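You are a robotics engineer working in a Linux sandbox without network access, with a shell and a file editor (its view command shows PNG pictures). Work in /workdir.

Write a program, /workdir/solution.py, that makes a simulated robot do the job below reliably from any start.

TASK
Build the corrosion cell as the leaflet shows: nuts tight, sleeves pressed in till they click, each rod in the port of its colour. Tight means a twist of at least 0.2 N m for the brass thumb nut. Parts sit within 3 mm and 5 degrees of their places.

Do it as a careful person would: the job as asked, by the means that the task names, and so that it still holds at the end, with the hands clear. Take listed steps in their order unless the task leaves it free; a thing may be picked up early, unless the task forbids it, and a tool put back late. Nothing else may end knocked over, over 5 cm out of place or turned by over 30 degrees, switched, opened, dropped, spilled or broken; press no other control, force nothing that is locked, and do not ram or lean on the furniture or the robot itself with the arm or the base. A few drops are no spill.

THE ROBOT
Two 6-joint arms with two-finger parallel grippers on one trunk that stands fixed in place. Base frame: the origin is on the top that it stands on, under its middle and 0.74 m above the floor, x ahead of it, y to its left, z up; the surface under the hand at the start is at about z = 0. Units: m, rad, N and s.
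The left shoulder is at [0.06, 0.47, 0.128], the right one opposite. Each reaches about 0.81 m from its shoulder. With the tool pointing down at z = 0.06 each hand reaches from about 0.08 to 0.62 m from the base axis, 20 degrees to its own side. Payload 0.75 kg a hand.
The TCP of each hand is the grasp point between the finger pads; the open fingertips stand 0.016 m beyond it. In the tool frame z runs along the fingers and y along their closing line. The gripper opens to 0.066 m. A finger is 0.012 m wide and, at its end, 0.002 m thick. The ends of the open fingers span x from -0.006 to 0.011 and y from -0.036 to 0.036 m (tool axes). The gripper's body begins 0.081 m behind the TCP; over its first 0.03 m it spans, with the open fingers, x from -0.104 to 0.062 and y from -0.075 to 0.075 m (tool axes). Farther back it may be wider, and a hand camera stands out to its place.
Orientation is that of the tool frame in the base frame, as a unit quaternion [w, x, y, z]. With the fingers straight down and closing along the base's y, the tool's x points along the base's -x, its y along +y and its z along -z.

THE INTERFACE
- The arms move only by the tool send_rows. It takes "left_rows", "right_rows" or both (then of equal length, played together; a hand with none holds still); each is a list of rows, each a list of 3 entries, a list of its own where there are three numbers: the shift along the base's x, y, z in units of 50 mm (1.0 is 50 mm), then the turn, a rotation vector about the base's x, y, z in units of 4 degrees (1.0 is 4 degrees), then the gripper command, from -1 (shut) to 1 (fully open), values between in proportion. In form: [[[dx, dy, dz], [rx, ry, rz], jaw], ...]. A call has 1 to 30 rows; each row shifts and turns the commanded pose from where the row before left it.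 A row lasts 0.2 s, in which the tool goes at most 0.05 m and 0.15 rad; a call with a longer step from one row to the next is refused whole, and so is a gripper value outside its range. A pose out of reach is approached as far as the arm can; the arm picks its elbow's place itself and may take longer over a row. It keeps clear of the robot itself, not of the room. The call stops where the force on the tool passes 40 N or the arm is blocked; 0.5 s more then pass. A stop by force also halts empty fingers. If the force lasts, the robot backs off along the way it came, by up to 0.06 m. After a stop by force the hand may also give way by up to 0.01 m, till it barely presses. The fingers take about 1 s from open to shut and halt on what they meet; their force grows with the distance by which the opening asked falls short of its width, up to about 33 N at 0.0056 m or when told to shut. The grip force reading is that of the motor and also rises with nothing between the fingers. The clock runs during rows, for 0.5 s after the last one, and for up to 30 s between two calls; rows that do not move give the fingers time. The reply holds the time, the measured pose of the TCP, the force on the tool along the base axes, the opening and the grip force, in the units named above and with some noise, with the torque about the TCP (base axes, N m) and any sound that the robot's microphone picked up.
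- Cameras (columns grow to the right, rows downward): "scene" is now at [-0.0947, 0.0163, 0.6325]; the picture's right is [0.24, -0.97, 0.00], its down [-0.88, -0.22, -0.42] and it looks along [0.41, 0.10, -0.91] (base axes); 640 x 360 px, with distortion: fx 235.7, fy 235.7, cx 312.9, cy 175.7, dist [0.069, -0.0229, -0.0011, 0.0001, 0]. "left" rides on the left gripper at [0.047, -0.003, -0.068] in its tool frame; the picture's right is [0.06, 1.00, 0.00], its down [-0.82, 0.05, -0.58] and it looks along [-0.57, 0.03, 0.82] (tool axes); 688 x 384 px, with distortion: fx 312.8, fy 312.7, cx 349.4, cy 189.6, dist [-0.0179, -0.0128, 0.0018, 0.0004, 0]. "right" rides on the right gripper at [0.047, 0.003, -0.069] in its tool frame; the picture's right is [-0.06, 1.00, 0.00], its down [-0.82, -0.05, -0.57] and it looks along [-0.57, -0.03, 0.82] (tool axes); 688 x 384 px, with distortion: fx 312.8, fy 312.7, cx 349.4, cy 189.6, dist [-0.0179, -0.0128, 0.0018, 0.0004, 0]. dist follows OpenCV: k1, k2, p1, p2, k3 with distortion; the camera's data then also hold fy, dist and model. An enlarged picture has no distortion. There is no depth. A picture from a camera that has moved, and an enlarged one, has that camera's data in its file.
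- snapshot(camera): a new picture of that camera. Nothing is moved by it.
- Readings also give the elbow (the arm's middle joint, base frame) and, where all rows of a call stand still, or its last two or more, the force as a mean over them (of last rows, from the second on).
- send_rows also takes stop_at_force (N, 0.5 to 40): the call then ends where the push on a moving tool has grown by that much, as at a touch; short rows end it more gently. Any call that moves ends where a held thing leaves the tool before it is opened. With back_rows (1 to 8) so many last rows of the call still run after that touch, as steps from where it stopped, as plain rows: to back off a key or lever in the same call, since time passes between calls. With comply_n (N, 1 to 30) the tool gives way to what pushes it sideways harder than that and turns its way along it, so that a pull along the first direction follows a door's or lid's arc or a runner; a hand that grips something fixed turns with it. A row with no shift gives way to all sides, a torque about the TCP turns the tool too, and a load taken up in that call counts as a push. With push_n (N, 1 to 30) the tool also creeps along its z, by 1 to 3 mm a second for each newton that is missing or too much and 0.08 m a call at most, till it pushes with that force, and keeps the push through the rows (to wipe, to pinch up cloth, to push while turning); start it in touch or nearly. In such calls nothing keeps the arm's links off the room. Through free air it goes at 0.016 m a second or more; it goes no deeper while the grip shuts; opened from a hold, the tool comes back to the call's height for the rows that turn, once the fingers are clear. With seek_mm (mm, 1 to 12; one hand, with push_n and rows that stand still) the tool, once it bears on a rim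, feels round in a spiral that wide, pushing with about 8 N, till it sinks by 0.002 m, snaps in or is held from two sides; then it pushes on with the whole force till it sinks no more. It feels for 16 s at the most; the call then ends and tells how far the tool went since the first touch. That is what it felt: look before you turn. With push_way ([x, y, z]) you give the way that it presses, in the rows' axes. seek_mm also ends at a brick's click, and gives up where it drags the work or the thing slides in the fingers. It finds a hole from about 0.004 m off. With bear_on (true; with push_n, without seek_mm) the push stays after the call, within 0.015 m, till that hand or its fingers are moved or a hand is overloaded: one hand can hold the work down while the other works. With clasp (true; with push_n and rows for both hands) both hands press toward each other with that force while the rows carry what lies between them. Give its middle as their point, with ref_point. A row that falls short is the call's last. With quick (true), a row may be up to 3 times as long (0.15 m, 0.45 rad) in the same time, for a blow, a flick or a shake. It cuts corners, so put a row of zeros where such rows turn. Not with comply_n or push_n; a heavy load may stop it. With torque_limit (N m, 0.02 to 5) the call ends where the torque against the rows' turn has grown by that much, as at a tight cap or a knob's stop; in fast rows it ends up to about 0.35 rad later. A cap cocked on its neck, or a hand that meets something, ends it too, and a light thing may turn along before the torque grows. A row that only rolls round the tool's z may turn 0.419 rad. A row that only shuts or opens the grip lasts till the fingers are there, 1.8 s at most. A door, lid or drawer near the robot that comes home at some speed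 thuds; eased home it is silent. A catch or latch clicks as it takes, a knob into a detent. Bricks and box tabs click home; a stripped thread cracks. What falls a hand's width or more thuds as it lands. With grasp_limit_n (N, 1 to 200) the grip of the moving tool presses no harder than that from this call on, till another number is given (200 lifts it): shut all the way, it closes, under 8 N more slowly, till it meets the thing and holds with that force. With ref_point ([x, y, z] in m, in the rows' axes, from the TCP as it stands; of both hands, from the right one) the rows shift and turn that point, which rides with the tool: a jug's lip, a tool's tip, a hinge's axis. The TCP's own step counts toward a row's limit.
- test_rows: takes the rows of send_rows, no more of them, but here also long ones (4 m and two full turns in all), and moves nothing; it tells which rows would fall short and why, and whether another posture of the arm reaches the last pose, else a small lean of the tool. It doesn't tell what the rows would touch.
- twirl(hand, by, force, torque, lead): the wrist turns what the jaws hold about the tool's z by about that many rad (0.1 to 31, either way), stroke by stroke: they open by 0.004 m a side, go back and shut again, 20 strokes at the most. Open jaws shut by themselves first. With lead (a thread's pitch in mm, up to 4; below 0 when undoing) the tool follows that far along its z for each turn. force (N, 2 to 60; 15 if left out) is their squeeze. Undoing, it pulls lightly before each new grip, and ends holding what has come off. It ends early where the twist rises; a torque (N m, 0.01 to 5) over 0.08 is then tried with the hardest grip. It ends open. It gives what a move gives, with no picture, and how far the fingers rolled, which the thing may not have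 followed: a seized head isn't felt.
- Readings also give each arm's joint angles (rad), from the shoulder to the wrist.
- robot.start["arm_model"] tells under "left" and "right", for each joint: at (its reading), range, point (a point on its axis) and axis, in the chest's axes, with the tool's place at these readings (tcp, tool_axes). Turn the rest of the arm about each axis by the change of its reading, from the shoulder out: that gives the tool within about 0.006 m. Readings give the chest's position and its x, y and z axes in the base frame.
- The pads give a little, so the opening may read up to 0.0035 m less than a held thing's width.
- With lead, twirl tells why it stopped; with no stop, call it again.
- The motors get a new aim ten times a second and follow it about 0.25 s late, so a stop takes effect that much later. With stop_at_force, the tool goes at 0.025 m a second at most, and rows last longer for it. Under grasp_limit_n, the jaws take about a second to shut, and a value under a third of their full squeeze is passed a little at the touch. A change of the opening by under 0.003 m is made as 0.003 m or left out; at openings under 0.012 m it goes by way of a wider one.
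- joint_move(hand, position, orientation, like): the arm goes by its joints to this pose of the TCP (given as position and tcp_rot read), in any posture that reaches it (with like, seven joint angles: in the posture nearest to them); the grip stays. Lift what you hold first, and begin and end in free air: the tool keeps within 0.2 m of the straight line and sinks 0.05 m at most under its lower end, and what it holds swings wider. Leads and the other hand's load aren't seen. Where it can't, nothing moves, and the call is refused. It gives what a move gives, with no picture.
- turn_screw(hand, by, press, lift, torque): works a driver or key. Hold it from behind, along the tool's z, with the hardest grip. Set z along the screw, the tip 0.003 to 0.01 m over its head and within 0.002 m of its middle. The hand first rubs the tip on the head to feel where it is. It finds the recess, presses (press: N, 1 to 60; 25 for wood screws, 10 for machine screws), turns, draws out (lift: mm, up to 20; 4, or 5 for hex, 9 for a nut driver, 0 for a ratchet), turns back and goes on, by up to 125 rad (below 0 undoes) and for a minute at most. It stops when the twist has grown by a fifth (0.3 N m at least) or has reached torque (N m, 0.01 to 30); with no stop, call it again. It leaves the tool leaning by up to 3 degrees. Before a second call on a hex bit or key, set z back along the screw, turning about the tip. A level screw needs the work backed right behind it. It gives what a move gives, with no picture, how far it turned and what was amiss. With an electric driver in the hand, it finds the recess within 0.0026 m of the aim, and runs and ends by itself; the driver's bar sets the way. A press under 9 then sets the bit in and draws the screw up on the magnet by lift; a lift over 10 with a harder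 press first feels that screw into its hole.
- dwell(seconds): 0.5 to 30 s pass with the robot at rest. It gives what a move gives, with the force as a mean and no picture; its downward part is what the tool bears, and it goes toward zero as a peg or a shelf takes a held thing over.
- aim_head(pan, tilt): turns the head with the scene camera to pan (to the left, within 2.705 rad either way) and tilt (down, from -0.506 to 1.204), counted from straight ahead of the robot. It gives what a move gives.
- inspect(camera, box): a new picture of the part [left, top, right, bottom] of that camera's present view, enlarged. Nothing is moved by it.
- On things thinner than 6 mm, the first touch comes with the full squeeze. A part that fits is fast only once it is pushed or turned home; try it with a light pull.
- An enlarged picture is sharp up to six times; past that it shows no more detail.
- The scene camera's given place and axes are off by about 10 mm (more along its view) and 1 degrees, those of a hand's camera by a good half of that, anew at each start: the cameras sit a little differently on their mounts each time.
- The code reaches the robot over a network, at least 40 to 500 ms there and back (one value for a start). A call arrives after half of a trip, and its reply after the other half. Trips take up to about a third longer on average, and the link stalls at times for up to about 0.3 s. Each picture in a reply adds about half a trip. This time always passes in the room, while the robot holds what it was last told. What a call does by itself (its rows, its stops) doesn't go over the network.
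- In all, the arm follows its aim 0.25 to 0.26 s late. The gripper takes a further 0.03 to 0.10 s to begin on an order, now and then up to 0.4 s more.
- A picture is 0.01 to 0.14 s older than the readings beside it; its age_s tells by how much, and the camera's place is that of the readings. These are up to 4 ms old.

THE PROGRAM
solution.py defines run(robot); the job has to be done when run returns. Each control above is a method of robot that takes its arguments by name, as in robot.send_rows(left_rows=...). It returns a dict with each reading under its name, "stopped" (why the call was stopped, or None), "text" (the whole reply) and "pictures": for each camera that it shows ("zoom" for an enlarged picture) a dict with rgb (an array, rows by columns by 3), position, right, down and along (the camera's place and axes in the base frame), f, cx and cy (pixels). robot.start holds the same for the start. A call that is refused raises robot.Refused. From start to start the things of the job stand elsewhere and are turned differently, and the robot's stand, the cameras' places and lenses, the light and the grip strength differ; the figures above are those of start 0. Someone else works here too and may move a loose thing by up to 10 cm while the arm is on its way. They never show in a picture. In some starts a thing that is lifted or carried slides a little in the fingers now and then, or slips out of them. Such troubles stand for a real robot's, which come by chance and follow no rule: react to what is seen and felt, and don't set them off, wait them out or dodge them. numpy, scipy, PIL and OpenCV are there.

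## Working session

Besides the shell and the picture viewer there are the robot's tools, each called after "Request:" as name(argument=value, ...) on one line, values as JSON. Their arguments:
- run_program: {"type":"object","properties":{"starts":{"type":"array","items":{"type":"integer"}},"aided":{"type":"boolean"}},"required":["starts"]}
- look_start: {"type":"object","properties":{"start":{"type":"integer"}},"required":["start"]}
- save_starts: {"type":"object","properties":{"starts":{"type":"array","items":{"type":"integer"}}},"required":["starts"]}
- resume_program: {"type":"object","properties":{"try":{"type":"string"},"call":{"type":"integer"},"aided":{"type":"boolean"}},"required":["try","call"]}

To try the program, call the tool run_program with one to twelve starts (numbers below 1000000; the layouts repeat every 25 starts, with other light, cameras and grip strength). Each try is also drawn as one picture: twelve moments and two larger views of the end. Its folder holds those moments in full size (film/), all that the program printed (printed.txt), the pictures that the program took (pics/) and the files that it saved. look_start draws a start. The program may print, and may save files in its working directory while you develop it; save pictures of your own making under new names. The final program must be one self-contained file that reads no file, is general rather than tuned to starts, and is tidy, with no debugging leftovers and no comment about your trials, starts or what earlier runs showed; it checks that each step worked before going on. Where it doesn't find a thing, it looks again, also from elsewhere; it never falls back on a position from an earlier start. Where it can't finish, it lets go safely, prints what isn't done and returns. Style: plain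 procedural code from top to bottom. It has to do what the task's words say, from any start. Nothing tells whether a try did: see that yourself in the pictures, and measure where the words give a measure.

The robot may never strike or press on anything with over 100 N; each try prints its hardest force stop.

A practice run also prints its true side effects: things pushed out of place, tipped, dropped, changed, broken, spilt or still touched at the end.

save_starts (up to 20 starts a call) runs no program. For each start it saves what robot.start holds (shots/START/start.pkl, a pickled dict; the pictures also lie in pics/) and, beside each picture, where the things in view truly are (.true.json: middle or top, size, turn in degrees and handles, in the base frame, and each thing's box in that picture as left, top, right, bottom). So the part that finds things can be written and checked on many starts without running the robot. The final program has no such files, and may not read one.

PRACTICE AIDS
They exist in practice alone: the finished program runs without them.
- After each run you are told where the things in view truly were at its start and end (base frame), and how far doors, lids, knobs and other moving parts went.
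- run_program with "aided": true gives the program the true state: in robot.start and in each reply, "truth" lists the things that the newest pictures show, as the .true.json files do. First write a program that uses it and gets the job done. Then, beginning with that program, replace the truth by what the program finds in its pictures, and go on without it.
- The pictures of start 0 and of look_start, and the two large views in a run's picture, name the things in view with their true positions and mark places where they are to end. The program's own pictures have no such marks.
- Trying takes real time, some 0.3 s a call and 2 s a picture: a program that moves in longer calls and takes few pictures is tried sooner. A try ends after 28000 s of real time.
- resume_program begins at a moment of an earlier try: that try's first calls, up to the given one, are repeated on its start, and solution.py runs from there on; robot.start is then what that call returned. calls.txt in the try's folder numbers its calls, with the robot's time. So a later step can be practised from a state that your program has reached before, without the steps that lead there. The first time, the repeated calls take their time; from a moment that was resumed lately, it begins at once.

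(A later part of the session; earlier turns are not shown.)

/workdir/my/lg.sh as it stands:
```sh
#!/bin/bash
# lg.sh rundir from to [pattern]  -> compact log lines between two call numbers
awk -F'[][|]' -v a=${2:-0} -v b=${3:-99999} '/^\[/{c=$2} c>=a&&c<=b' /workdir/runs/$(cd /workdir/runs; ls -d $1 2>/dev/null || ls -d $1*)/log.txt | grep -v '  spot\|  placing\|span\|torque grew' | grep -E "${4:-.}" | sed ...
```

View /workdir/my/a.png

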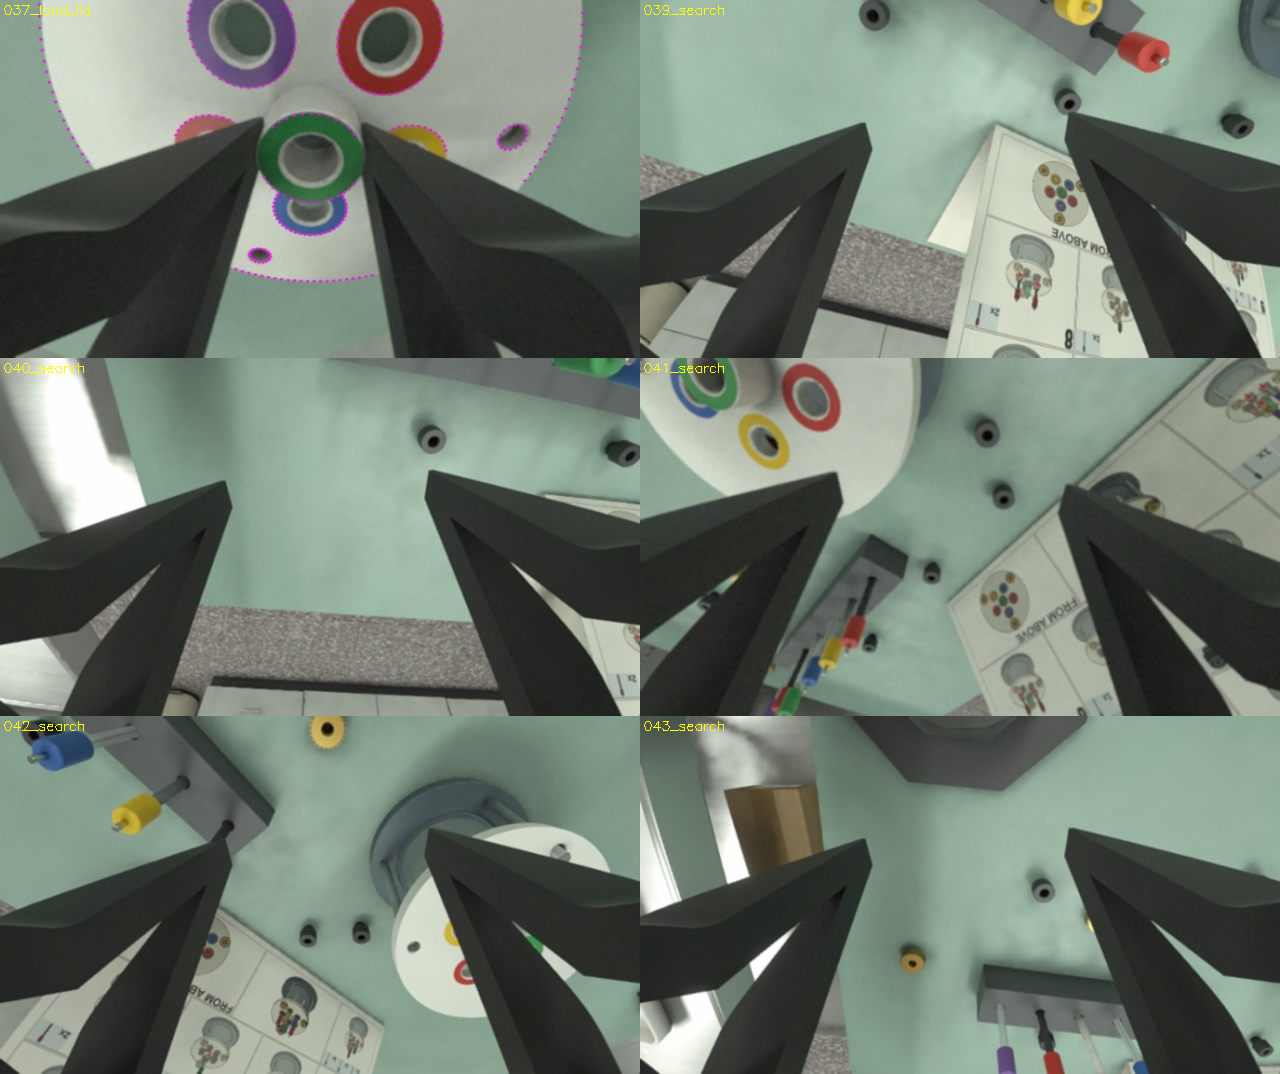

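```bash
cd /workdir; cat src/d_motion.py src/e_look.py
```

```text
# ---------------------------------------------------------------- moving

ENCODER_STEP = 2 * math.pi / 4096
DITHER = (1.6, -1.4, 1.2, -1.0, 0.8, -0.5, 0.0)
SHOULDER_JOINT = np.eye(6)[1]
STIFFNESS = np.array([43, 240, 210, 10, 30, 9])     # of the joints, in N m/rad
SLACK = 0.005               # by so much a move may pass the limits that its plan had to keep
SMALL_PARTS = 0.018         # a route keeps above this height, for parts that have not been seen


class Trouble(Exception):
    """A step did not work out as planned."""


def new_arm(robot, side, things, sounds):
    arm = {"robot": robot, "side": side, "things": things, "sounds": sounds, "parked": False,
           "opening": FULL_OPENING, "load": None, "hold": None, "grip": None, "slim": 0.0,
           "base": np.eye(4), "offsets": np.zeros(6), "bias": np.zeros(6), "drift": np.zeros(3),
           "given": CAMERA_MOUNT[side], "fingers": CAMERA_MOUNT[side], "mount": CAMERA_MOUNT[side], "sightings": [],
           "tint": tint_of(robot.start["pictures"][side])}
    take_reply(arm, robot.start)
    lose_command(arm)
    return arm


def listen(arm, reply):
    for line in reply["text"].splitlines():
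        if "heard" in line:
            arm["sounds"] += re.findall(r"snap|click|pop", line)
    return reply


def clicks(arm):
    """How many push fits have been heard to click home and not to pop out again."""
    return len(arm["sounds"]) - 2 * arm["sounds"].count("pop")


def encoders(arm):
    """The angles of the arm's six joints as its last move left them."""
    q = np.array(arm["reply"][arm["side"] + "_joint angles"])[[0, 1, 3, 4, 5, 6]]
    return np.round(q / ENCODER_STEP) * ENCODER_STEP * ((-1, 1, 1, -1, 1, -1) if arm["side"] == "left" else 1)


def take_reply(arm, reply):
    arm["reply"] = reply
    arm["q"] = encoders(arm)
    arm["width"] = reply[arm["side"] + "_gripper_width"]
    arm["force"] = np.array(reply[arm["side"] + "_ft_force"])
    return listen(arm, reply)


def hand_at(arm, q=None):
    """Where the hand truly is at these joint readings (the latest, if none are given)."""
    return arm["base"] @ forward(arm["side"], (arm["q"] if q is None else q) + arm["offsets"])


def camera_at(arm, q=None):
    return hand_at(arm, q) @ arm["mount"]


def reach_of(arm, T):
    return length((T[:3, 3] - SHOULDER[arm["side"]])[:2])


def joints_for(arm, T, slack=0.0):
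    """The joint readings that put the hand at T; None if the arm cannot take them, even with some slack (in m)."""
    q = backward(arm["side"], inverse(arm["base"]) @ T)
    if q is None or (q < JOINT_LOW - 5 * slack).any() or (q > JOINT_HIGH + 5 * slack).any():
        return None
    q = q - arm["offsets"]
    return None if reach_of(arm, T) < 0.27 and room_at_base(arm["side"], q) < -2 * MM - slack else q


def need_joints(arm, T):
    q = joints_for(arm, T, SLACK)
    if q is None:
        raise Trouble("a pose is out of the %s arm's reach" % arm["side"])
    return q


def strain(q):
    """How awkward a posture is: nearly stretched, twisted or close to a joint's end."""
    return (6 * max(0, 0.8 - q[2]) ** 2 + 25 * max(0, 0.56 - q[2]) + 0.3 * q[3] ** 2 + 0.02 * q[5] ** 2
            + 8 * max(0, abs(q[5]) - 2.8) + 8 * max(0, q[4] - 2.05) + 3 * max(0, 0.6 - q[4])
            + 6 * max(0, q[2] - 2.65) + 4 * max(0, -1.3 - q[1]))


def leverage(q):
    """The lever, in m, with which the arm's weight bears on its shoulder."""
    return (rot_y(q[1]) @ UPPER_ARM)[0] + 0.62 * FOREARM * math.sin(q[1] + q[2])


def friction(q):
    """How far each joint trails its command, in rad."""
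    return np.array([2.5, 3.3 + 35 * abs(leverage(q)), 8, 3.3, 4.5, 2]) * 0.001


def command_for(arm, q):
    """The pose to command so that the sagging joints come to rest at q."""
    return forward(arm["side"], q - arm["bias"] - np.array([0, 68 * leverage(q) - 2, 6, 0, 2.5, 0]) * 0.001)


def lose_command(arm):
    """After a stop the arm holds about the pose that it stood in, but its command is not known exactly."""
    arm["aim"], arm["command"], arm["sure"] = arm["q"].copy(), command_for(arm, arm["q"]), False


def regain_command(arm):
    """Sets the commanded pose outright, in free air."""
    side, arm["bias"] = arm["side"], np.zeros(6)
    T = command_for(arm, arm["aim"])
    x, y, z, w = Rotation.from_matrix(T[:3, :3]).as_quat().tolist()
    try:
        reply = arm["robot"].joint_move(hand=side, position=T[:3, 3].tolist(), orientation=[w, x, y, z],
                                        like=list(arm["reply"][side + "_joint angles"]))
        arm["sure"] = not take_reply(arm, reply)["stopped"]
    except arm["robot"].Refused:
        pass
    arm["command"] = T


def rows_between(poses, opening):
    """Rows that lead through these poses."""
    rows, jaw = [], float(np.clip(2 * opening / FULL_OPENING - 1, -1, 1))
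    for A, B in zip(poses, poses[1:]):
        shift, turn = B[:3, 3] - A[:3, 3], rot_log(B[:3, :3] @ A[:3, :3].T)
        rolls = length(shift) < 1e-9 and length(np.cross(turn, A[:3, 2])) < 1e-9
        n = max(1, math.ceil(max(length(shift) / 0.048, length(turn) / (0.41 if rolls else 0.145))))
        rows += [[np.round(shift / n / 0.05, 7).tolist(), np.round(turn / n / (4 * DEG), 7).tolist(), jaw]] * n
    return rows


def play(arm, path, **options):
    """Runs the joints through a path, a row for each step. Returns why it stopped, or None."""
    commands = [arm["command"]] + [command_for(arm, q) for q in path]
    rows, arm["parked"] = rows_between(commands, arm["opening"]), False
    for i in range(0, len(rows), 30):
        reply = take_reply(arm, arm["robot"].send_rows(**{arm["side"] + "_rows": rows[i:i + 30]}, **options))
        if reply["stopped"] or "push_n" in options or "out of reach" in reply["text"]:
            lose_command(arm)
            return reply["stopped"]
    arm["aim"], arm["command"] = np.array(path[-1]), commands[-1]
    return None


def play_freely(arm, path):
    stopped = play(arm, path)
    if stopped:
        raise Trouble("the %s arm was stopped on its way: %s" % (arm["side"], stopped))


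def set_opening(arm, opening, **options):
    arm["opening"] = opening
    return play(arm, [arm["aim"]], **options)


def shut(arm, force=200):
    set_opening(arm, 0.0, grasp_limit_n=force)


def roll(arm, to, step=0.4, **options):
    """Turns the last joint alone."""
    start = arm["aim"][5]
    angles = np.linspace(start, to, 1 + math.ceil(abs(to - start) / step + 1e-6))
    return play(arm, [np.r_[arm["aim"][:5], a] for a in angles], **options)


def learn_sag(arm, gain):
    """Takes over a share of the gap between the joints' readings and what the command should give."""
    gap = gain * (arm["q"] - arm["aim"])
    arm["aim"], arm["bias"] = arm["aim"] + gap, arm["bias"] + gap


def against_friction(start, path):
    """The path with each joint led by its friction while it moves, and centred again at the end."""
    steps = np.diff(np.vstack([start] + list(path)), axis=0)
    lead = friction(path[-1]) * np.tanh(steps * len(path) / 0.002)
    return list(np.array(path) + lead) + [path[-1] + lead[-1], path[-1]]


def poses_toward(arm, T, step):
    """Poses on the straight way from where the hand is aimed to T."""
    A = hand_at(arm, arm["aim"])
    shift, turn = T[:3, 3] - A[:3, 3], rot_log(T[:3, :3] @ A[:3, :3].T)
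    n = max(1, math.ceil(max(length(shift) / step, length(turn) / (step * 5))))
    return [pose(A[:3, 3] + shift * t, rot_exp(turn * t) @ A[:3, :3]) for t in np.arange(1, n + 1) / n]


def straight_path(arm, T, step):
    return [need_joints(arm, P) for P in poses_toward(arm, T, step)]


def glide(arm, T, step=0.012):
    """Moves the hand straight to T."""
    play_freely(arm, against_friction(arm["aim"], straight_path(arm, T, step)))


def can_glide(arm, T, step):
    on_the_way = [joints_for(arm, P, SLACK) for P in poses_toward(arm, T, step)]
    return all(q is not None for q in on_the_way + [joints_for(arm, T)])


def lift(arm, height):
    """Raises the hand from where it stands: straight while the arm reaches, and the rest at the shoulder."""
    T = hand_at(arm)
    straight = next(h for h in np.linspace(height, 0, 9) if h == 0 or can_glide(arm, raised(T, h), 0.01))
    if straight > 0:
        glide(arm, raised(T, straight), 0.01)
    if straight < height:
        play_freely(arm, [arm["aim"] - SHOULDER_JOINT * (height - straight) * t for t in (0.7, 1.4, 2.1)])


def settle(arm, T, level=1.0 * MM, height=1.5 * MM, tries=4):
    """Corrects the hand till it reads as being at T."""
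    for attempt in range(tries):
        error = hand_at(arm)[:3, 3] - T[:3, 3]
        if length(error[:2]) < level and abs(error[2]) < height:
            return
        learn_sag(arm, 0.9 if attempt == 0 else 0.6)
        glide(arm, T)


def balls_of(arm):
    balls = hand_points(arm, max(arm["opening"], arm["width"]))
    return balls if arm["load"] is None else np.vstack([balls, load_points(arm["load"]["kind"], arm["grip"])])


def ways_up(arm, q, gap):
    """Ever longer chains of postures that rise from q: straight where that is clear, else aslant or at the shoulder."""
    chains = [[q]]
    for height in (0.04, 0.04, 0.05, 0.06, 0.07):
        last = chains[-1][-1]
        sideways = [(0, 0)] + [polar(0.4 * height, a) for a in np.arange(6) * math.pi / 3]
        ups = [joints_for(arm, shifted(hand_at(arm, last), (x, y, height))) for x, y in sideways]
        ups = [up for up in ups if up is not None and up[2] > 0.55 and abs(up - last).max() < 0.8]
        ups.append(last + (0, -0.12, 0, 0, min(0.1, max(0, 2.12 - last[4])), 0))
        rooms = [min(0.025, gap(up), 0.006 + gap((last + up) / 2), 0.009 + gap((3 * last + up) / 4)) for up in ups]
        chains.append(chains[-1] + [next(up for up, room in zip(ups, rooms) if room > max(rooms) - 0.003)])
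    return chains


def route(arm, goal):
    """Joint waypoints to the goal that keep clear of everything, by way of raised poses where needed."""
    side, start, balls = arm["side"], arm["aim"], balls_of(arm)
    tubes, boxes = obstacles(arm["things"], [arm["load"]])
    around = np.vstack([tubes, (0, 0, -1, SMALL_PARTS, 9, -1)]), boxes
    gap = lambda q: clearance(side, q, hand_at(arm, q), balls, around)
    ends = [(hand_at(arm, q)[:3, 3], min(gap(q), 0.015) - 0.002) for q in (start, goal)]

    @functools.cache
    def is_clear(a, b, margin):
        a, b = np.array(a), np.array(b)
        n = 2 + int(length((b - a) * (0.6, 0.6, 0.45, 0.2, 0.22, 0.11)) / 0.012)
        for t in sorted(np.arange(1, n + 1) / n, key=lambda t: (t * 7.3) % 1):
            q = a + (b - a) * t
            p = hand_at(arm, q)[:3, 3]
            if gap(q) < min([margin] + [g + 0.15 * max(0, length(p - e) - 0.02) for e, g in ends]):
                return False
        return True

    ups, downs = ways_up(arm, start, gap), ways_up(arm, goal, gap)
    for across, rising in ((0.022, 0.022), (0.022, 0.008), (0.022, 0.0), (0.01, 0.0), (0.003, -0.003)):
        for i, j in sorted(np.ndindex(6, 6), key=lambda ij: (sum(ij), abs(ij[0] - ij[1]))):
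            way = ups[i] + downs[j][::-1]
            legs = [(tuple(a), tuple(b)) for a, b in zip(way, way[1:])]
            if is_clear(*legs.pop(i), across) and all(is_clear(*leg, rising) for leg in legs):
                note('route',across,rising,(i,j,[round(gap(q)*1e3) for q in way])) if rising<0.02 else 0
                return way
    raise Trouble("the %s arm finds no clear way" % side)


def travel_joints(arm, goal):
    """Goes to a posture by a clear route, easing in and out."""
    way = np.array(route(arm, goal))
    marks = [0.0]
    for a, b in zip(way, way[1:]):
        A, B = forward(arm["side"], a), forward(arm["side"], b)
        marks.append(marks[-1] + max(1e-6, length(B[:3, 3] - A[:3, 3]) / 0.04, abs(b - a).max() / 0.14))
    n = math.ceil(marks[-1] * (1.0 if arm["load"] is None else 1.3)) + 3
    pace = np.minimum(1.0, np.minimum(np.arange(1, n + 1), np.arange(n, 0, -1)) / 3)
    at = np.cumsum(pace) / pace.sum() * marks[-1]
    path = np.stack([np.interp(at, marks, way[:, j]) for j in range(6)], 1)
    shake = [goal + (friction(goal) + 0.0015) * a for a in DITHER[2:]]
    if arm["sure"]:
        play_freely(arm, list(path[:-1]) + shake)
    else:
        play_freely(arm, path)
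        regain_command(arm)
        play_freely(arm, shake)
    learn_sag(arm, 0.8)


def travel(arm, T):
    park(arm["other"])
    travel_joints(arm, need_joints(arm, T))


def park(arm):
    """Lifts the arm out of the other's way and of the scene camera's view."""
    if not arm["parked"]:
        travel_joints(arm, np.array([0.55 if arm["side"] == "left" else -0.55, -0.35, 1.5, 0.0, 1.75, 0.0]))
        arm["parked"] = True


# ---------------------------------------------------------------- the hand cameras

UPRIGHT = 0.004                 # how far, in rad, a standing part may seem to lean to a calibrated camera
LOOK = np.array([-0.31, 0.0, 0.951])    # the line of sight, in the tool's axes, that stays clear of the fingers


def finger_mask(view, hand, opening):
    mask = np.zeros(view["size"][::-1], np.uint8)
    for s in (1, -1):
        corners = [(x * MM, s * (y * MM + opening / 2), (16 - h) * MM) for h in (0, 20, 40, 58)
                   for x in finger_section(h)[:2] for y in finger_section(h)[2:]]
        pixels = np.clip(project(view, apply(hand, corners)), -4000, 4000)
        cv2.fillConvexPoly(mask, cv2.convexHull(pixels.astype(np.int32)), 1)
    return cv2.dilate(mask, np.ones((3, 3), np.uint8), iterations=2 + int(view["f"][0] / 300))


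def zoom_box(view, points, least):
    """The box of a camera's whole picture that holds these points, at least `least` pixels wide."""
    pixels = np.clip(project(view, points), 0, view["size"])
    shape = view["size"] / view["size"][0]
    span = min(view["size"][0], max(least, *((np.ptp(pixels, axis=0) + 16) / shape))) * shape
    corner = np.clip((pixels.min(0) + pixels.max(0) - span) / 2, 0, view["size"] - span)
    return [int(v) for v in (*corner, *(corner + span))]


def given_shift(arm, picture):
    """How far from its usual place on the hand a picture says that the camera sits."""
    side = arm["side"]
    return apply(inverse(forward(side, encoders(arm))), picture["position"]) - CAMERA_MOUNT[side][:3, 3]


def look(arm, points=None):
    """A calibrated view from the hand's camera, enlarged on these points if some are given.

    The pose that the picture gives for its camera tells the joints' angles more finely than their readings do.
    """
    side, robot = arm["side"], arm["robot"]
    box = None
    if points is not None:
        box = zoom_box(make_view(robot.start["pictures"][side], camera_at(arm)), points, 120)
    if box is None or box[2] - box[0] > 600:
        picture = listen(arm, robot.snapshot(camera=side))["pictures"][side]
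    else:
        picture = listen(arm, robot.inspect(camera=side, box=box))["pictures"]["zoom"]
    q = backward(side, given_pose(picture) @ inverse(arm["given"]))
    if q is not None and abs(q - arm["q"]).max() < 0.03:
        arm["q"] = q
    view = make_view(picture, camera_at(arm), arm["tint"])
    hidden = finger_mask(view, hand_at(arm), arm["width"])
    return dict(view, hidden=hidden, q=arm["q"], given=given_pose(picture), shift=given_shift(arm, picture))


def extent(kind, T, margin=0.0):
    """The corners of a box round a part."""
    r, top = MODELS[kind]["radius"] + margin, MODELS[kind]["top"]
    return apply(T, [polar(r, a) + (z,) for a in np.arange(8) * math.pi / 4 for z in (0, top)])


def finger_edges(opening):
    t = np.linspace(0.08, 0.95, 16)[:, None]
    lines = [(edge + (0, opening / 2, 0)) * (1, s, 1) for s in (1, -1) for edge in FINGER_EDGES]
    return (np.vstack([a + (b - a) * t for a, b in lines]),
            np.vstack([np.tile((b - a) / length(b - a), (len(t), 1)) for a, b in lines]))


def calibrate_fingers(arm):
    """Finds the fingers in the hand's own camera, which sits differently on its mount each time."""
    side, views = arm["side"], []
    for opening in (0.02, FULL_OPENING):
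        set_opening(arm, opening)
        picture = arm["robot"].inspect(camera=side, box=[170, 90, 530, 290])["pictures"]["zoom"]
        views.append(dict(make_view(picture, CAMERA_MOUNT[side]), edges=finger_edges(arm["width"])))
    steps = lattice(-1, 1, -1, 1, -1, 1, 1) * (0.008, 0.008, 0.012)
    guesses = [pose(CAMERA_MOUNT[side][:3, :3] @ step) for step in steps]
    T, share, _ = max((fit_edges(views, lambda T, view: view["edges"], guess, [0.007] * 3 + [0.012] * 3, 0.006, 12)
                       for guess in guesses), key=lambda fit: fit[1])
    note('fingers',side,'%.2f'%share,[v['edges'][0][16,1]*2e3 for v in views],difference(np.eye(4),T)*1e3)
    if share < 0.42:
        return False
    arm["mount"] = arm["fingers"] = inverse(T) @ CAMERA_MOUNT[side]
    return True


def robust_fit(misfit, x, priors):
    """Gauss-Newton steps on residuals in units of their spread; large ones, but for the priors, count less."""
    for _ in range(3):
        r = misfit(x)
        J = np.stack([(misfit(x + 1e-5 * e) - r) / 1e-5 for e in np.eye(len(x))], 1)
        w = np.ones(len(r))
        for _ in range(5):
            step = np.linalg.lstsq(J * w[:, None], -r * w, rcond=None)[0]
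            w[priors:] = (1 + ((r + J @ step)[priors:] / 2.5) ** 2) ** -0.5
        x = x + step
    return x


def calibrate_arm(arm):
    """Fits the joints' offsets and the camera's mount to all sightings of large parts so far."""
    side, sightings = arm["side"], arm["sightings"]
    shift = np.mean([s["shift"] for s in sightings], axis=0)
    arm["given"] = shifted(CAMERA_MOUNT[side], shift if length(shift) > MM else 0)
    for s in sightings:
        q = backward(side, s["given"] @ inverse(arm["given"]))
        s["q"] = s["q"] if q is None else q
    marks = {s["mark"]: inverse(arm["base"]) @ camera_at(arm, s["q"]) @ s["seen"] for s in sightings}
    spread = np.array([0.001, 0.006, 0.008, 0.04, 0.04, 0.04, 0.002, 0.001, 0.003, 0.005, 0.008, 0.005])

    def unpack(x):
        places = {mark: upright(T[0, 3] + d[0], T[1, 3] + d[1], 0, yaw_of(T) + d[2])
                  for (mark, T), d in zip(marks.items(), x[12:].reshape(-1, 3))}
        return x[:6], nudged(np.eye(4), x[6:12]) @ arm["fingers"], places

    def misfit(x):
        offsets, mount, places = unpack(x)
        return np.concatenate([x[:12] / spread] + [
            s["weight"] @ difference(s["seen"], inverse(forward(side, s["q"] + offsets) @ mount) @ places[s["mark"]])
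            for s in sightings])

    x = np.r_[arm["offsets"], difference(np.eye(4), arm["mount"] @ inverse(arm["fingers"])), np.zeros(3 * len(marks))]
    arm["offsets"], arm["mount"], places = unpack(robust_fit(misfit, x, 12))
    return {mark: arm["base"] @ T for mark, T in places.items()}


def add_sighting(arm, view, T, covariance, mark):
    floor = np.diag([0.2 * MM] * 3 + [0.001] * 3) ** 2
    arm["sightings"].append({"q": view["q"], "given": view["given"], "shift": view["shift"], "mark": mark,
                             "seen": inverse(view["camera"]) @ T,
                             "weight": np.linalg.inv(np.linalg.cholesky(covariance + floor))})
    return calibrate_arm(arm)[mark]


def viewpoint(arm, target, distance, heading=0.0, pitch=0.0, margin=0.02):
    """A clear pose that has the camera look at a point, with about this heading (from the arm's own) and pitch."""
    side, balls, around = arm["side"], balls_of(arm), obstacles(arm["things"], [arm["load"]])
    wishes = [(abs(turn) + 2.5 * abs(lean) + 12 * far, turn, lean, far)
              for turn in np.arange(-9, 9) * 20 * DEG for lean in np.arange(-3, 5) * 10 * DEG
              for far in (0, 0.04, 0.09)]
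    best = None
    for cost, turn, lean, far in sorted(wishes):
        if best is not None and cost >= best[0]:
            break
        R = tool_axes(bearing(side, target) + heading + turn, pitch + lean)
        T = pose(target - R @ (LOOK * (distance + far) + CAMERA_MOUNT[side][:3, 3]), R)
        q = joints_for(arm, T)
        if q is not None and (best is None or cost + strain(q) < best[0]):
            if clearance(side, q, T, balls, around) > margin:
                best = (cost + strain(q), T)
    if best is None:
        raise Trouble("the %s arm finds no place to look from" % side)
    return best[1]


def screens(things, part):
    """The things near a part that may hide some of it."""
    return [(MODELS[t["kind"]]["solids"], t["pose"]) for t in things
            if t is not part and t["kind"] in MODELS and t["pose"] is not None and apart(t["pose"], part["pose"]) < 0.2]
```

```bash
cd /workdir; cat my/dev.py; cat my/y7.py; cat my/y8.py; cat build.sh; sed -n 1,200p my/z_hooks.py
```

```text
import sys,pickle,glob,os
for f in sorted(glob.glob('/workdir/src/[a-z]_*.py')): exec(compile(open(f).read(),f,'exec'))
np.set_printoptions(precision=2,suppress=True,linewidth=200)
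def draw(view,items,sc=1,gamma=1.0):
    im=(255*(np.clip(view['rgb'][:,:,::-1],0,255)/255)**gamma).astype(np.uint8); im=cv2.resize(im,None,fx=sc,fy=sc,interpolation=cv2.INTER_CUBIC)
    for k,it in enumerate(items):
        P=apply(it[1],outline(it[0],it[1],view,it[2] if len(it)>2 else (),spacing=6)[0]) if isinstance(it,tuple) else it
        for u in project(view,P):
            if abs(u).max()<3000: cv2.circle(im,tuple(int(v) for v in ((u+0.5)*sc-0.5)*8),6,[(255,0,255),(0,255,255),(255,255,0)][k%3],-1,cv2.LINE_AA,3)
    return im
def sheet(I,cols,name='/workdir/my/a.png',size=None):
    size=size or I[0].shape[1::-1]; I=[cv2.resize(i,size,interpolation=cv2.INTER_AREA) for i in I]
    while len(I)%cols: I.append(np.zeros_like(I[0]))
    cv2.imwrite(name,np.vstack([np.hstack(I[i:i+cols]) for i in range(0,len(I),cols)]))

def fmt(T): return '(%.1f %.1f %.1f | tilt %.2f %.2f yaw %.2f)'%(*(T[:3,3]*1000),T[0,2]/DEG,T[1,2]/DEG,yaw_of(T)/DEG)
def load_view(f,camera=None):
    d=pickle.load(open(f,'rb')); pic=dict(d['pic'],rgb=cv2.imdecode(d['jpg'],cv2.IMREAD_COLOR))
    v=make_view(pic,d['camera'] if camera is None else camera); v.update({k:x for k,x in d.items() if k not in('jpg','hidden','camera','pic')}); v['raw']=pic
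    v['hidden']=None if d['hidden'] is None else cv2.imdecode(d['hidden'],0)
    return v
import json,functools
@functools.cache
def run_tint(run,cam):
    p=json.load(open(run+'/pics/000_%s.json'%cam)); p['rgb']=cv2.imread(run+'/pics/000_%s.png'%cam)[:,:,::-1]; return tint_of(p)
def load_tinted(f):
    """a saved view with the tint of its camera (for runs before 041 it is worked out here)"""
    v=load_view(f); run=os.path.dirname(os.path.dirname(f))
    if 'tint' not in v:
        cam='scene' if 'q' not in v else min(('left','right'),key=lambda s:length((forward(s,v['q'])@CAMERA_MOUNT[s]-v['camera'])[:3,3]))
        v['tint']=run_tint(run,cam)
    if v['tint'] is not None: v['rgb']=make_view(v['raw'],v['camera'],v['tint'])['rgb']
    return v
# practice only: lets go of large parts on purpose, to exercise the recovery
_pick,_travel,_rows,_install_all=pick,travel,rows_between,install_all
_D={'plan':{},'now':None,'moving':None}
def _dropped(arm,why):
    name=arm['load']['kind']; set_opening(arm,arm['hold']['width']+0.008); arm['robot'].dwell(seconds=1.5); r=arm['robot'].snapshot(camera='scene')
    note('DROP',why,name,[{k:v for k,v in t.items() if k not in('box','handles')} for t in r.get('truth',[]) if name in t['name']]); _D['now']=None
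    raise Trouble('let go on purpose')
def pick(arm,part,how,aslant=False):
    _D['now']=None; _pick(arm,part,how,aslant); _D['now']=_D['plan'].pop(part['kind'],None)
    if _D['now']=='lift': _dropped(arm,'after lift')
def rows_between(poses,opening):
    rows=_rows(poses,opening)
    if _D['moving'] and len(rows)>7:
        k=int(_D['moving'][0]*(len(rows)-6)); jaw=2*_D['moving'][1]/FULL_OPENING-1; _D['moving']=None
        rows=rows[:k]+[[r[0],r[1],jaw] for r in rows[k:]]; _D['arm']['opening']=(jaw+1)/2*FULL_OPENING
    return rows
def travel(arm,T):
    if arm['load'] is not None and _D['now'] not in(None,'lift'):
        park(arm['other']); _D['arm']=arm; _D['moving']=(_D['now'],arm['hold']['width']+0.008); _travel(arm,T); _dropped(arm,'on the way %.2f'%_D['now'])
    _travel(arm,T)
def install_all(job,name,places):
    if name=='nut': raise Trouble('end of the test')
    persist(job,install_next,name,[pose(np.array(places[0])*MM)],tries=4)
_run0=_run
def _run(robot):
    rng=np.random.default_rng(int(robot.start['pictures']['scene']['rgb'].astype(np.int64).sum())%100000)
    way=['jar','gasket','gasket','lid','lid'][rng.integers(5)]
    _D['plan']={k:float(rng.uniform(0.1,0.9)) if k==way else 'lift' for k in('jar','gasket','lid')}
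    if way=='gasket' and rng.random()<0.5: _D['plan']['lid']=float(rng.uniform(0.1,0.9))
    note('DROP PLAN',_D['plan']); _run0(robot)

def run(robot):
    robot=Wrap(robot); late=robot.start['clock']>500
    job=load_state('/workdir/runs/049_start89/states/510.pkl' if late else '/workdir/runs/049_start90/states/74.pkl',robot)
    try:
        if late: install_all(job, "sleeve", [(x, y, LID_SEAT + z - SPIGOT) for _, (x, y, z) in PORTS[::-1]])
        else:
            install_all(job, "jar", [(0, 0, JAR_SEAT)])
            install_all(job, "gasket", [(*the(job['things'], "jar")["seat"][:2, 3] / MM, GASKET_SEAT)])
    except Trouble as t: print(t)
#!/bin/bash
# build.sh dev [extra main]  -> development build;  build.sh final -> final program
cd /workdir
join() { for f in src/[a-z]_*.py; do sed -e :a -e '/^\n*$/{$d;N;ba' -e '}' "$f"; echo; echo; done | sed -e :a -e '/^\n*$/{$d;N;ba' -e '}'; }
if [ "$1" = final ]; then join | grep -vE '^\s*note\(' > solution.py; else shift; (join; echo; cat my/z_hooks.py "$@") > solution.py; fi
python3 -m py_compile solution.py && echo built $(wc -l < solution.py)
# ---- development hooks (not part of the final program)
import os as _os, pickle as _pk, time as _time, traceback as _tb
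np.set_printoptions(precision=2,suppress=True,linewidth=200)
_LOG=open('log.txt','w'); _os.makedirs('dbg',exist_ok=True); _os.makedirs('states',exist_ok=True)
_S={'calls':0,'clock':0,'n':0,'t0':_time.time(),'truth':None}
def note(*a): print('[%d|%.0f|%.0f]'%(_S['calls'],_S['clock'],_time.time()-_S['t0']),*a,file=_LOG,flush=True)
def fmt(T): return '(%.1f %.1f %.1f | tilt %.1f %.1f yaw %.1f)'%(*(T[:3,3]*1000),T[0,2]/DEG,T[1,2]/DEG,yaw_of(T)/DEG)
def tru(kind,T):
    w={'rod':'electrode','long rod':'electrode'}.get(kind,kind); c=[t for t in _S['truth'] or [] if t['name'].split()[-1] in (w,kind.split()[-1])]
    if not c: return ''
    t=min(c,key=lambda t:length(np.subtract(t['centre'][:2],T[:2,3])))
    return 'TRUE %.0f %.0f z %.0f..%.0f yaw %s'%(t['centre'][0]*1e3,t['centre'][1]*1e3,t['foot_top_z'][0]*1e3,t['foot_top_z'][1]*1e3,t.get('yaw')) if length(np.subtract(t['centre'][:2],T[:2,3]))<0.06 else ''
class Wrap:
    def __init__(s,rb): s.rb=rb; s.start=rb.start; s.Refused=rb.Refused
    def __getattr__(s,name):
        def call(**k):
            r=getattr(s.rb,name)(**k); _S['calls']+=1; _S['clock']=r.get('clock',_S['clock'])
            if r.get('truth'): _S['truth']=r['truth']
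            extra=[l for l in r['text'].split('\n') if not l.startswith(('clock','left_','right_','chest','head pan','left joints allow','right joints allow','taken')) and 'times; it has' not in l]
            if name not in('snapshot','inspect','joint_move') and (r['stopped'] or 'heard' in r['text'] or 'out of reach' in r['text'] or 'push_n' in k):
                h=k.get('hand') or ('left' if 'left_rows' in k else 'right')
                note('   >',name,'F',r.get(h+'_ft_force'),'w',r.get(h+'_gripper_width'),'|',' / '.join(extra)[:420])
            return r
        return call
def _draw(view,P):
    im=np.ascontiguousarray((255*(np.clip(view['rgb'][:,:,::-1],0,255)/255)**0.8).astype(np.uint8))
    for k,pts in enumerate(P):
        for u in project(view,pts):
            if abs(u).max()<3000: cv2.circle(im,tuple(int(v) for v in u*8),7,[(255,0,255),(0,255,255),(255,255,0)][k%3],-1,cv2.LINE_AA,3)
    return im
def dbg(view,name,*items,others=(),**extra):
    _S['n']+=1; f='dbg/%03d_%s'%(_S['n'],name.replace(' ','_'))
    cv2.imwrite(f+'.jpg',_draw(view,[apply(T,outline(MODELS[k],T,view,others,7)[0]) for k,T in items]))
    d={k:v for k,v in view.items() if k not in('rgb','raw','hidden','hsv')}; d['pic']={k:v for k,v in view['raw'].items() if k!='rgb'}
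    d['jpg']=cv2.imencode('.jpg',np.clip(view['raw']['rgb'],0,255).astype(np.uint8),[cv2.IMWRITE_JPEG_QUALITY,97])[1]; d['hidden']=None if view['hidden'] is None else cv2.imencode('.png',view['hidden'])[1]; d.update(extra,others=others)
    _pk.dump(d,open(f+'.pkl','wb'))
    return '#%d'%_S['n']
_make_view=make_view
def make_view(picture,camera,tint=None):
    v=_make_view(picture,camera,tint); v["raw"]=picture; v["tint"]=tint; return v
def checkpoint(job):
    rb=job['robot']
    for o in [job]+job['arms']: o['robot']=None
    _pk.dump(dict(job=job,calls=_S['calls'],pictures={k:dict(p,rgb=p['rgb'][:,:,:1]*0) for k,p in rb.start['pictures'].items()}),open('states/%d.pkl'%_S['calls'],'wb'))
    for o in [job]+job['arms']: o['robot']=rb
    return ''
def trouble_picture(job):
    return _tb.format_exc().strip().split('\n')[-3].strip()[-60:]
def load_state(path,robot):
    pass
    d=_pk.load(open(path,'rb')); _S['calls']=d['calls']; robot.start=dict(robot.start,pictures=d['pictures']); job=d['job']
    for o in [job]+job['arms']: o['robot']=robot
    for t in job['things']: t['tried']=[(*x,0.0)[:3] for x in t.get('tried',[])]
    for a in job['arms']: a.setdefault('slim',0.0); a.setdefault('given',CAMERA_MOUNT[a['side']]); a.setdefault('tint',np.ones(3))
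    job.setdefault('tint',np.ones(3))
    return job
_run=run
def run(robot):
    try: _run(Wrap(robot))
    finally: note('END','rss %.0f MB cpu %.0f'%(_res.getrusage(0).ru_maxrss/1e3,_time.process_time())); print('calls',_S['calls'],'clock %.0f'%_S['clock'],'real %.0f'%(_time.time()-_S['t0']))
import resource as _res
_end=note
```

View /workdir/runs/059_start258/dbg/038_scene.jpg

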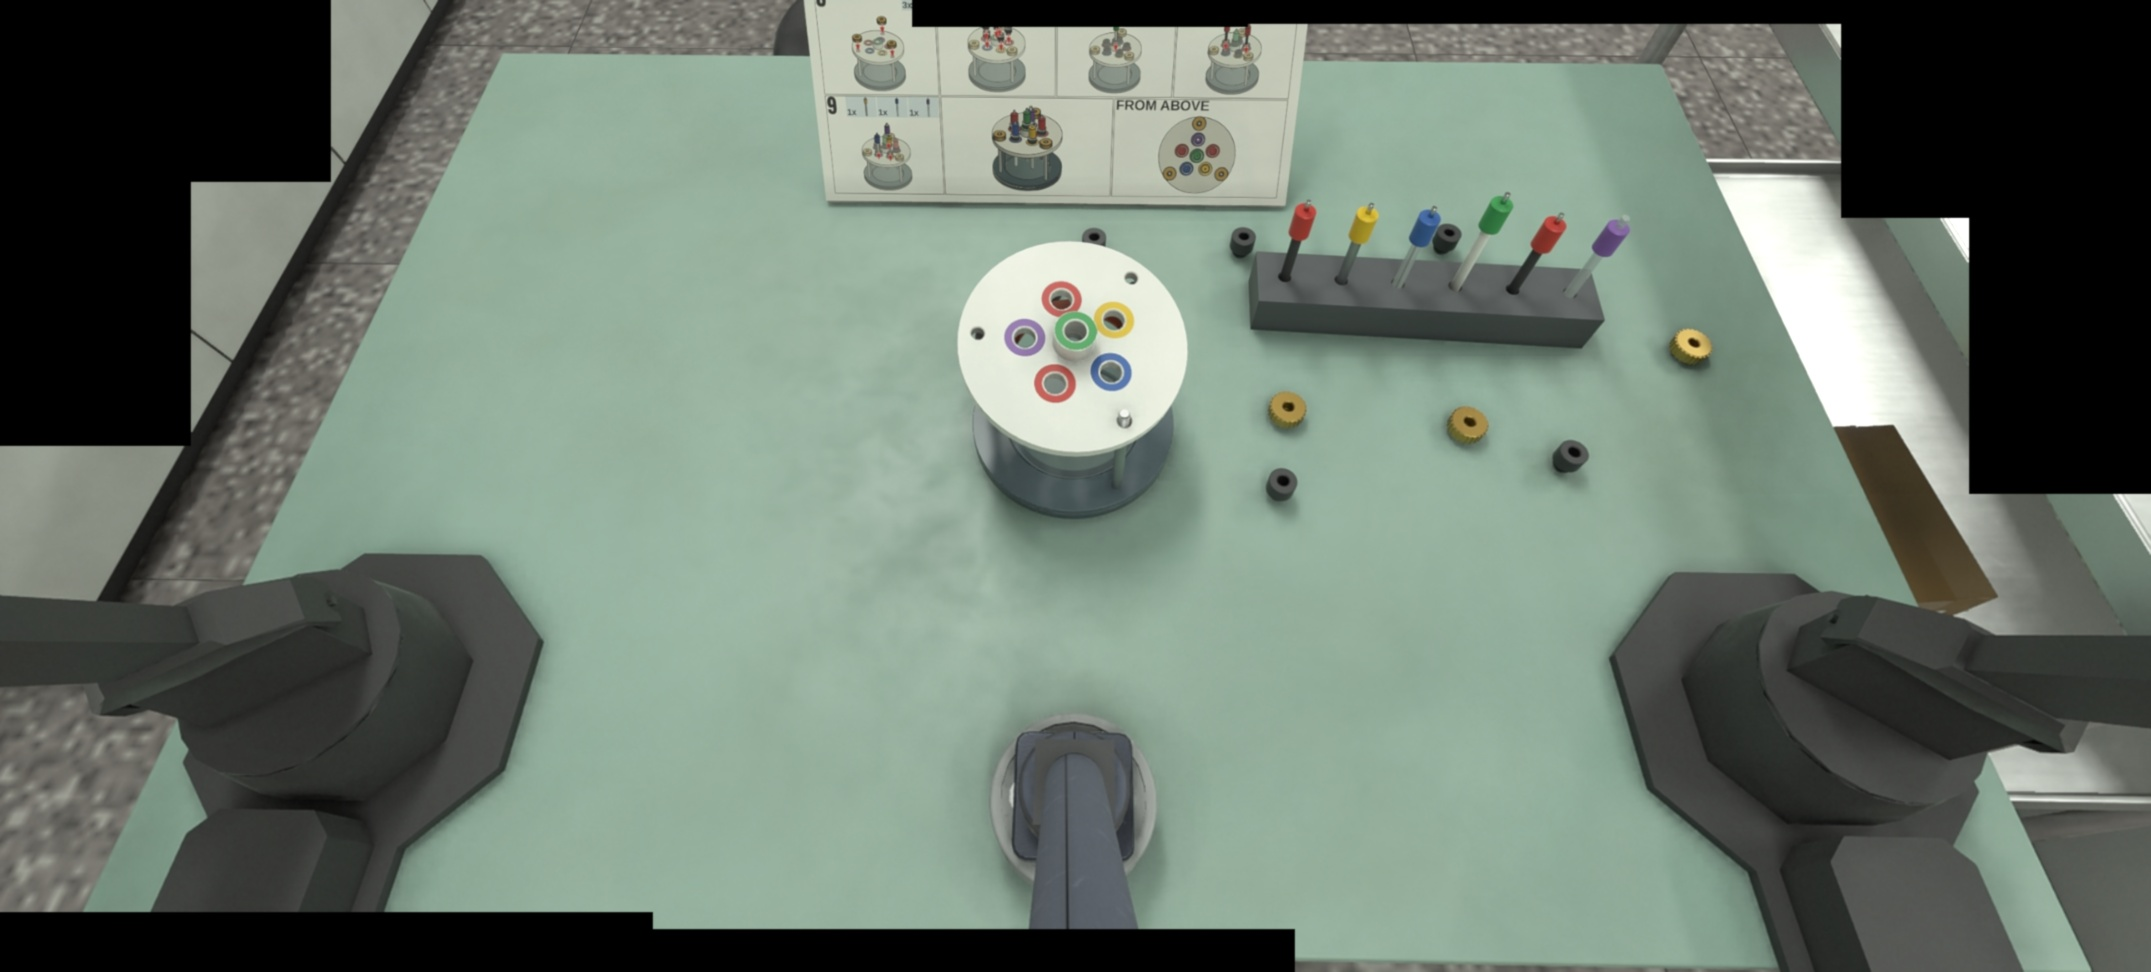

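```bash
cd /workdir; for d in runs/0[2-5]*_start*; do if [ -f $d/log.txt ] && ! grep -q "DROP" $d/log.txt; then awk -v d=$(basename $d) '/STEP/{step=$0} /TROUBLE/ && /slip|left the|slid|leaves|no longer|lost/ {s=step; sub(/^\[[^]]*\] /,"",s); print d, s, "|", substr($0,1,190)}' $d/log.txt; fi; done | head -70
```

```text
030_start1  | [447|1013|1256] TROUBLE the fingers lost a nut
032_start5 STEP install_next ['nut']  | [207|321|627] TROUBLE the right arm was stopped on its way: stopped in row 6 (right hand): the held thing left the tool; the commanded pose is now the measured one File "solution.py", line 6
033_start10 STEP install_next ['nut']  | [188|361|572] TROUBLE the right arm was stopped on its way: stopped in row 8 (right hand): the held thing left the tool; the commanded pose is now the measured one File "solution.py", line 7
033_start12 STEP install_next ['gasket']  | [149|268|435] TROUBLE the left arm was stopped on its way: stopped in row 5 (left hand): the held thing left the tool; the commanded pose is now the measured one File "solution.py", line 702
033_start12 STEP install_next ['nut']  | [264|474|697] TROUBLE the right arm was stopped on its way: stopped in row 6 (right hand): the held thing left the tool; the commanded pose is now the measured one File "solution.py", line 7
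033_start14 STEP run_down []  | [282|551|818] TROUBLE the fingers lost a nut File "solution.py", line 1860, in regrip
040_start53 STEP install_next ['jar']  | [86|157|358] TROUBLE the jar has slid far in the fingers File "solution.py", line 1557, in pick
040_start53 STEP install_next ['gasket']  | [137|242|471] TROUBLE the left arm was stopped on its way: stopped in row 6 (left hand): the held thing left the tool; the commanded pose is now the measured one File "solution.py", line 761
040_start63 STEP install_next ['nut']  | [209|370|661] TROUBLE the left arm was stopped on its way: stopped in row 8 (left hand): the held thing left the tool; the commanded pose is now the measured one File "solution.py", line 761
040_start63 STEP install_next ['nut']  | [444|863|1349] TROUBLE the left arm was stopped on its way: stopped in row 30 (left hand): the held thing left the tool; the commanded pose is now the measured one File "solution.py", line 7
046_start69 STEP run_down []  | [272|566|998] TROUBLE the fingers lost a nut File "solution.py", line 2237, in turn_nut
046_start75 STEP install_next ['lid']  | [138|280|620] TROUBLE the left arm was stopped on its way: stopped in row 6 (left hand): the held thing left the tool; the commanded pose is now the measured one File "solution.py", line 787
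055_start229 STEP run_down []  | [321|733|1122] TROUBLE the fingers lost a nut File "solution.py", line 2284, in turn_nut
055_start230 STEP install_next ['jar']  | [101|192|468] TROUBLE the left arm was stopped on its way: stopped in row 5 (left hand): the held thing left the tool; the commanded pose is now the measured one File "solution.py", line 814
055_start39 STEP install_next ['nut']  | [243|446|800] TROUBLE the right arm was stopped on its way: stopped in row 7 (right hand): the held thing left the tool; the commanded pose is now the measured one File "solution.py", line 8
055_start39 STEP snug_down []  | [430|829|1364] TROUBLE the fingers lost a nut File "solution.py", line 2284, in turn_nut
055_start94 STEP install_next ['nut']  | [382|770|1342] TROUBLE the right arm was stopped on its way: stopped in row 5 (right hand): the held thing left the tool; the commanded pose is now the measured one File "solution.py", line 
057_start228 STEP install_next ['nut']  | [168|302|451] TROUBLE the right arm was stopped on its way: stopped in row 7 (right hand): the held thing left the tool; the commanded pose is now the measured one File "solution.py", line 8
057_start228 STEP install_next ['nut']  | [253|444|645] TROUBLE the right arm was stopped on its way: stopped in row 6 (right hand): the held thing left the tool; the commanded pose is now the measured one File "solution.py", line 8
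057_start228 STEP install_next ['nut']  | [558|1208|1861] TROUBLE the nut has slid far in the fingers File "solution.py", line 1647, in pick
058_start234 STEP install_next ['nut']  | [183|342|653] TROUBLE the right arm was stopped on its way: stopped in row 6 (right hand): the held thing left the tool; the commanded pose is now the measured one File "solution.py", line 8
058_start244 STEP install_next ['nut']  | [228|439|806] TROUBLE the left arm was stopped on its way: stopped in row 5 (left hand): the held thing left the tool; the commanded pose is now the measured one File "solution.py", line 819
059_start244 STEP install_next ['nut']  | [313|602|890] TROUBLE the right arm was stopped on its way: stopped in row 6 (right hand): the held thing left the tool; the commanded pose is now the measured one File "solution.py", line 8
059_start244 STEP install_next ['nut']  | [374|725|1006] TROUBLE the right arm was stopped on its way: stopped in row 5 (right hand): the held thing left the tool; the commanded pose is now the measured one File "solution.py", line 
059_start250 STEP install_next ['nut']  | [198|407|646] TROUBLE the right arm was stopped on its way: stopped in row 7 (right hand): the held thing left the tool; the commanded pose is now the measured one File "solution.py", line 8
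059_start254 STEP install_next ['lid']  | [135|247|486] TROUBLE the left arm was stopped on its way: stopped in row 5 (left hand): the held thing left the tool; the commanded pose is now the measured one File "solution.py", line 820
059_start258 STEP install_next ['lid']  | [151|274|508] TROUBLE the left arm was stopped on its way: stopped in row 29 (left hand): the held thing left the tool; the commanded pose is now the measured one File "solution.py", line 82
```

```bash
cd /workdir; cat src/a_geometry.py | sed -n 1,110p; W=220 my/lg.sh 059_start258 140 156 '.'
```

```text
"""Builds the corrosion cell: jar, gasket, lid, thumb nuts, port sleeves and rods.

The scene camera finds the parts roughly. Each hand camera is calibrated against
its own fingers and a large part, and then measures every part and every seat by
fitting a model of its edges. Poses are 4 x 4 matrices in the base frame.
"""
import functools
import math
import re

import cv2
import numpy as np
from scipy.optimize import linear_sum_assignment
from scipy.spatial.transform import Rotation

MM = 0.001
DEG = math.pi / 180
UP = np.array([0.0, 0.0, 1.0])
HEADINGS = np.arange(36) * 10 * DEG


# ---------------------------------------------------------------- poses

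def rot_y(a):
    c, s = math.cos(a), math.sin(a)
    return np.array([[c, 0, s], [0, 1, 0], [-s, 0, c]])


def rot_z(a):
    c, s = math.cos(a), math.sin(a)
    return np.array([[c, -s, 0], [s, c, 0], [0, 0, 1]])


def rot_exp(w):
    return cv2.Rodrigues(np.array(w, float))[0]


def rot_log(R):
    return Rotation.from_matrix(R).as_rotvec()


def pose(p=(0, 0, 0), R=None):
    T = np.eye(4)
    T[:3, 3] = p
    if R is not None:
        T[:3, :3] = R
    return T


def inverse(T):
    return pose(-T[:3, :3].T @ T[:3, 3], T[:3, :3].T)


def apply(T, points):
    return np.asarray(points) @ T[:3, :3].T + T[:3, 3]


def shifted(T, d):
    return pose(T[:3, 3] + d, T[:3, :3])


def raised(T, height):
    return shifted(T, height * UP)


def nudged(T, x):
    """T shifted by x[:3] and turned by x[3:] in its own axes."""
    return T @ pose(x[:3], rot_exp(x[3:6]))


def difference(A, B):
    """The nudge that takes pose A to pose B."""
    D = inverse(A) @ B
    return np.r_[D[:3, 3], rot_log(D[:3, :3])]


def upright(x, y, z=0.0, yaw=0.0):
    return pose((x, y, z), rot_z(yaw))


def yaw_of(T):
    return math.atan2(T[1, 0] - T[0, 1], T[0, 0] + T[1, 1])


def tilt_of(T):
    return math.acos(min(1.0, max(-1.0, T[2, 2])))


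def fallen(T):
    return tilt_of(T) > 7 * DEG


def wrap(a):
    return (a + math.pi) % (2 * math.pi) - math.pi


def polar(radius, angle):
    return radius * math.cos(angle), radius * math.sin(angle)


def length(v):
    return float(np.linalg.norm(v))


def apart(A, B):
    """Level distance between two poses."""
    return length(A[:2, 3] - B[:2, 3])


# ---------------------------------------------------------------- the arms
140 measure gasket #33 (281.4 7.8 83.2 | 0 0 -63.5) 0.96 
140 seated gasket [-0.71 0.5 -0.69]
140 STEP install_next ['lid'] 
140 PLAN lid left [50. 0.] 0.8568107179363955 0
142 measure stand #34 (280.0 7.8 0.2 | 0.1 -0.1 86.5) 0.66 
144 measure lid #35 (318.4 388.8 0.7 | -0.2 0.1 -94.1) 1.00 
146 closed in (0.4 0.1 -1.1 | -0.1 -0.2 0.1)
147 measure lid #36 (318.0 389.1 1.2 | -0.3 0.3 -94.1) 0.89 
148 closed 0.0281 32.3
150 load lid #37 0.89 [ 0.14 0.11 -0.13 0.57 -0. 0.1 ] (317.8 388.9 41.1 | -0.1 0.3 -94.2) 
151 > send_rows F [-4.1, 10.1, -3.5] w 0 | stopped in row 29 (left hand): the held thing left the tool; the commanded pose is now the measured one
151 TROUBLE the left arm was stopped on its way: stopped in row 29 (left hand): the held thing left the tool; the commanded pose is now the measured one File "solution.py", line 820, in play_freely
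153 STEP install_next ['lid'] 
```

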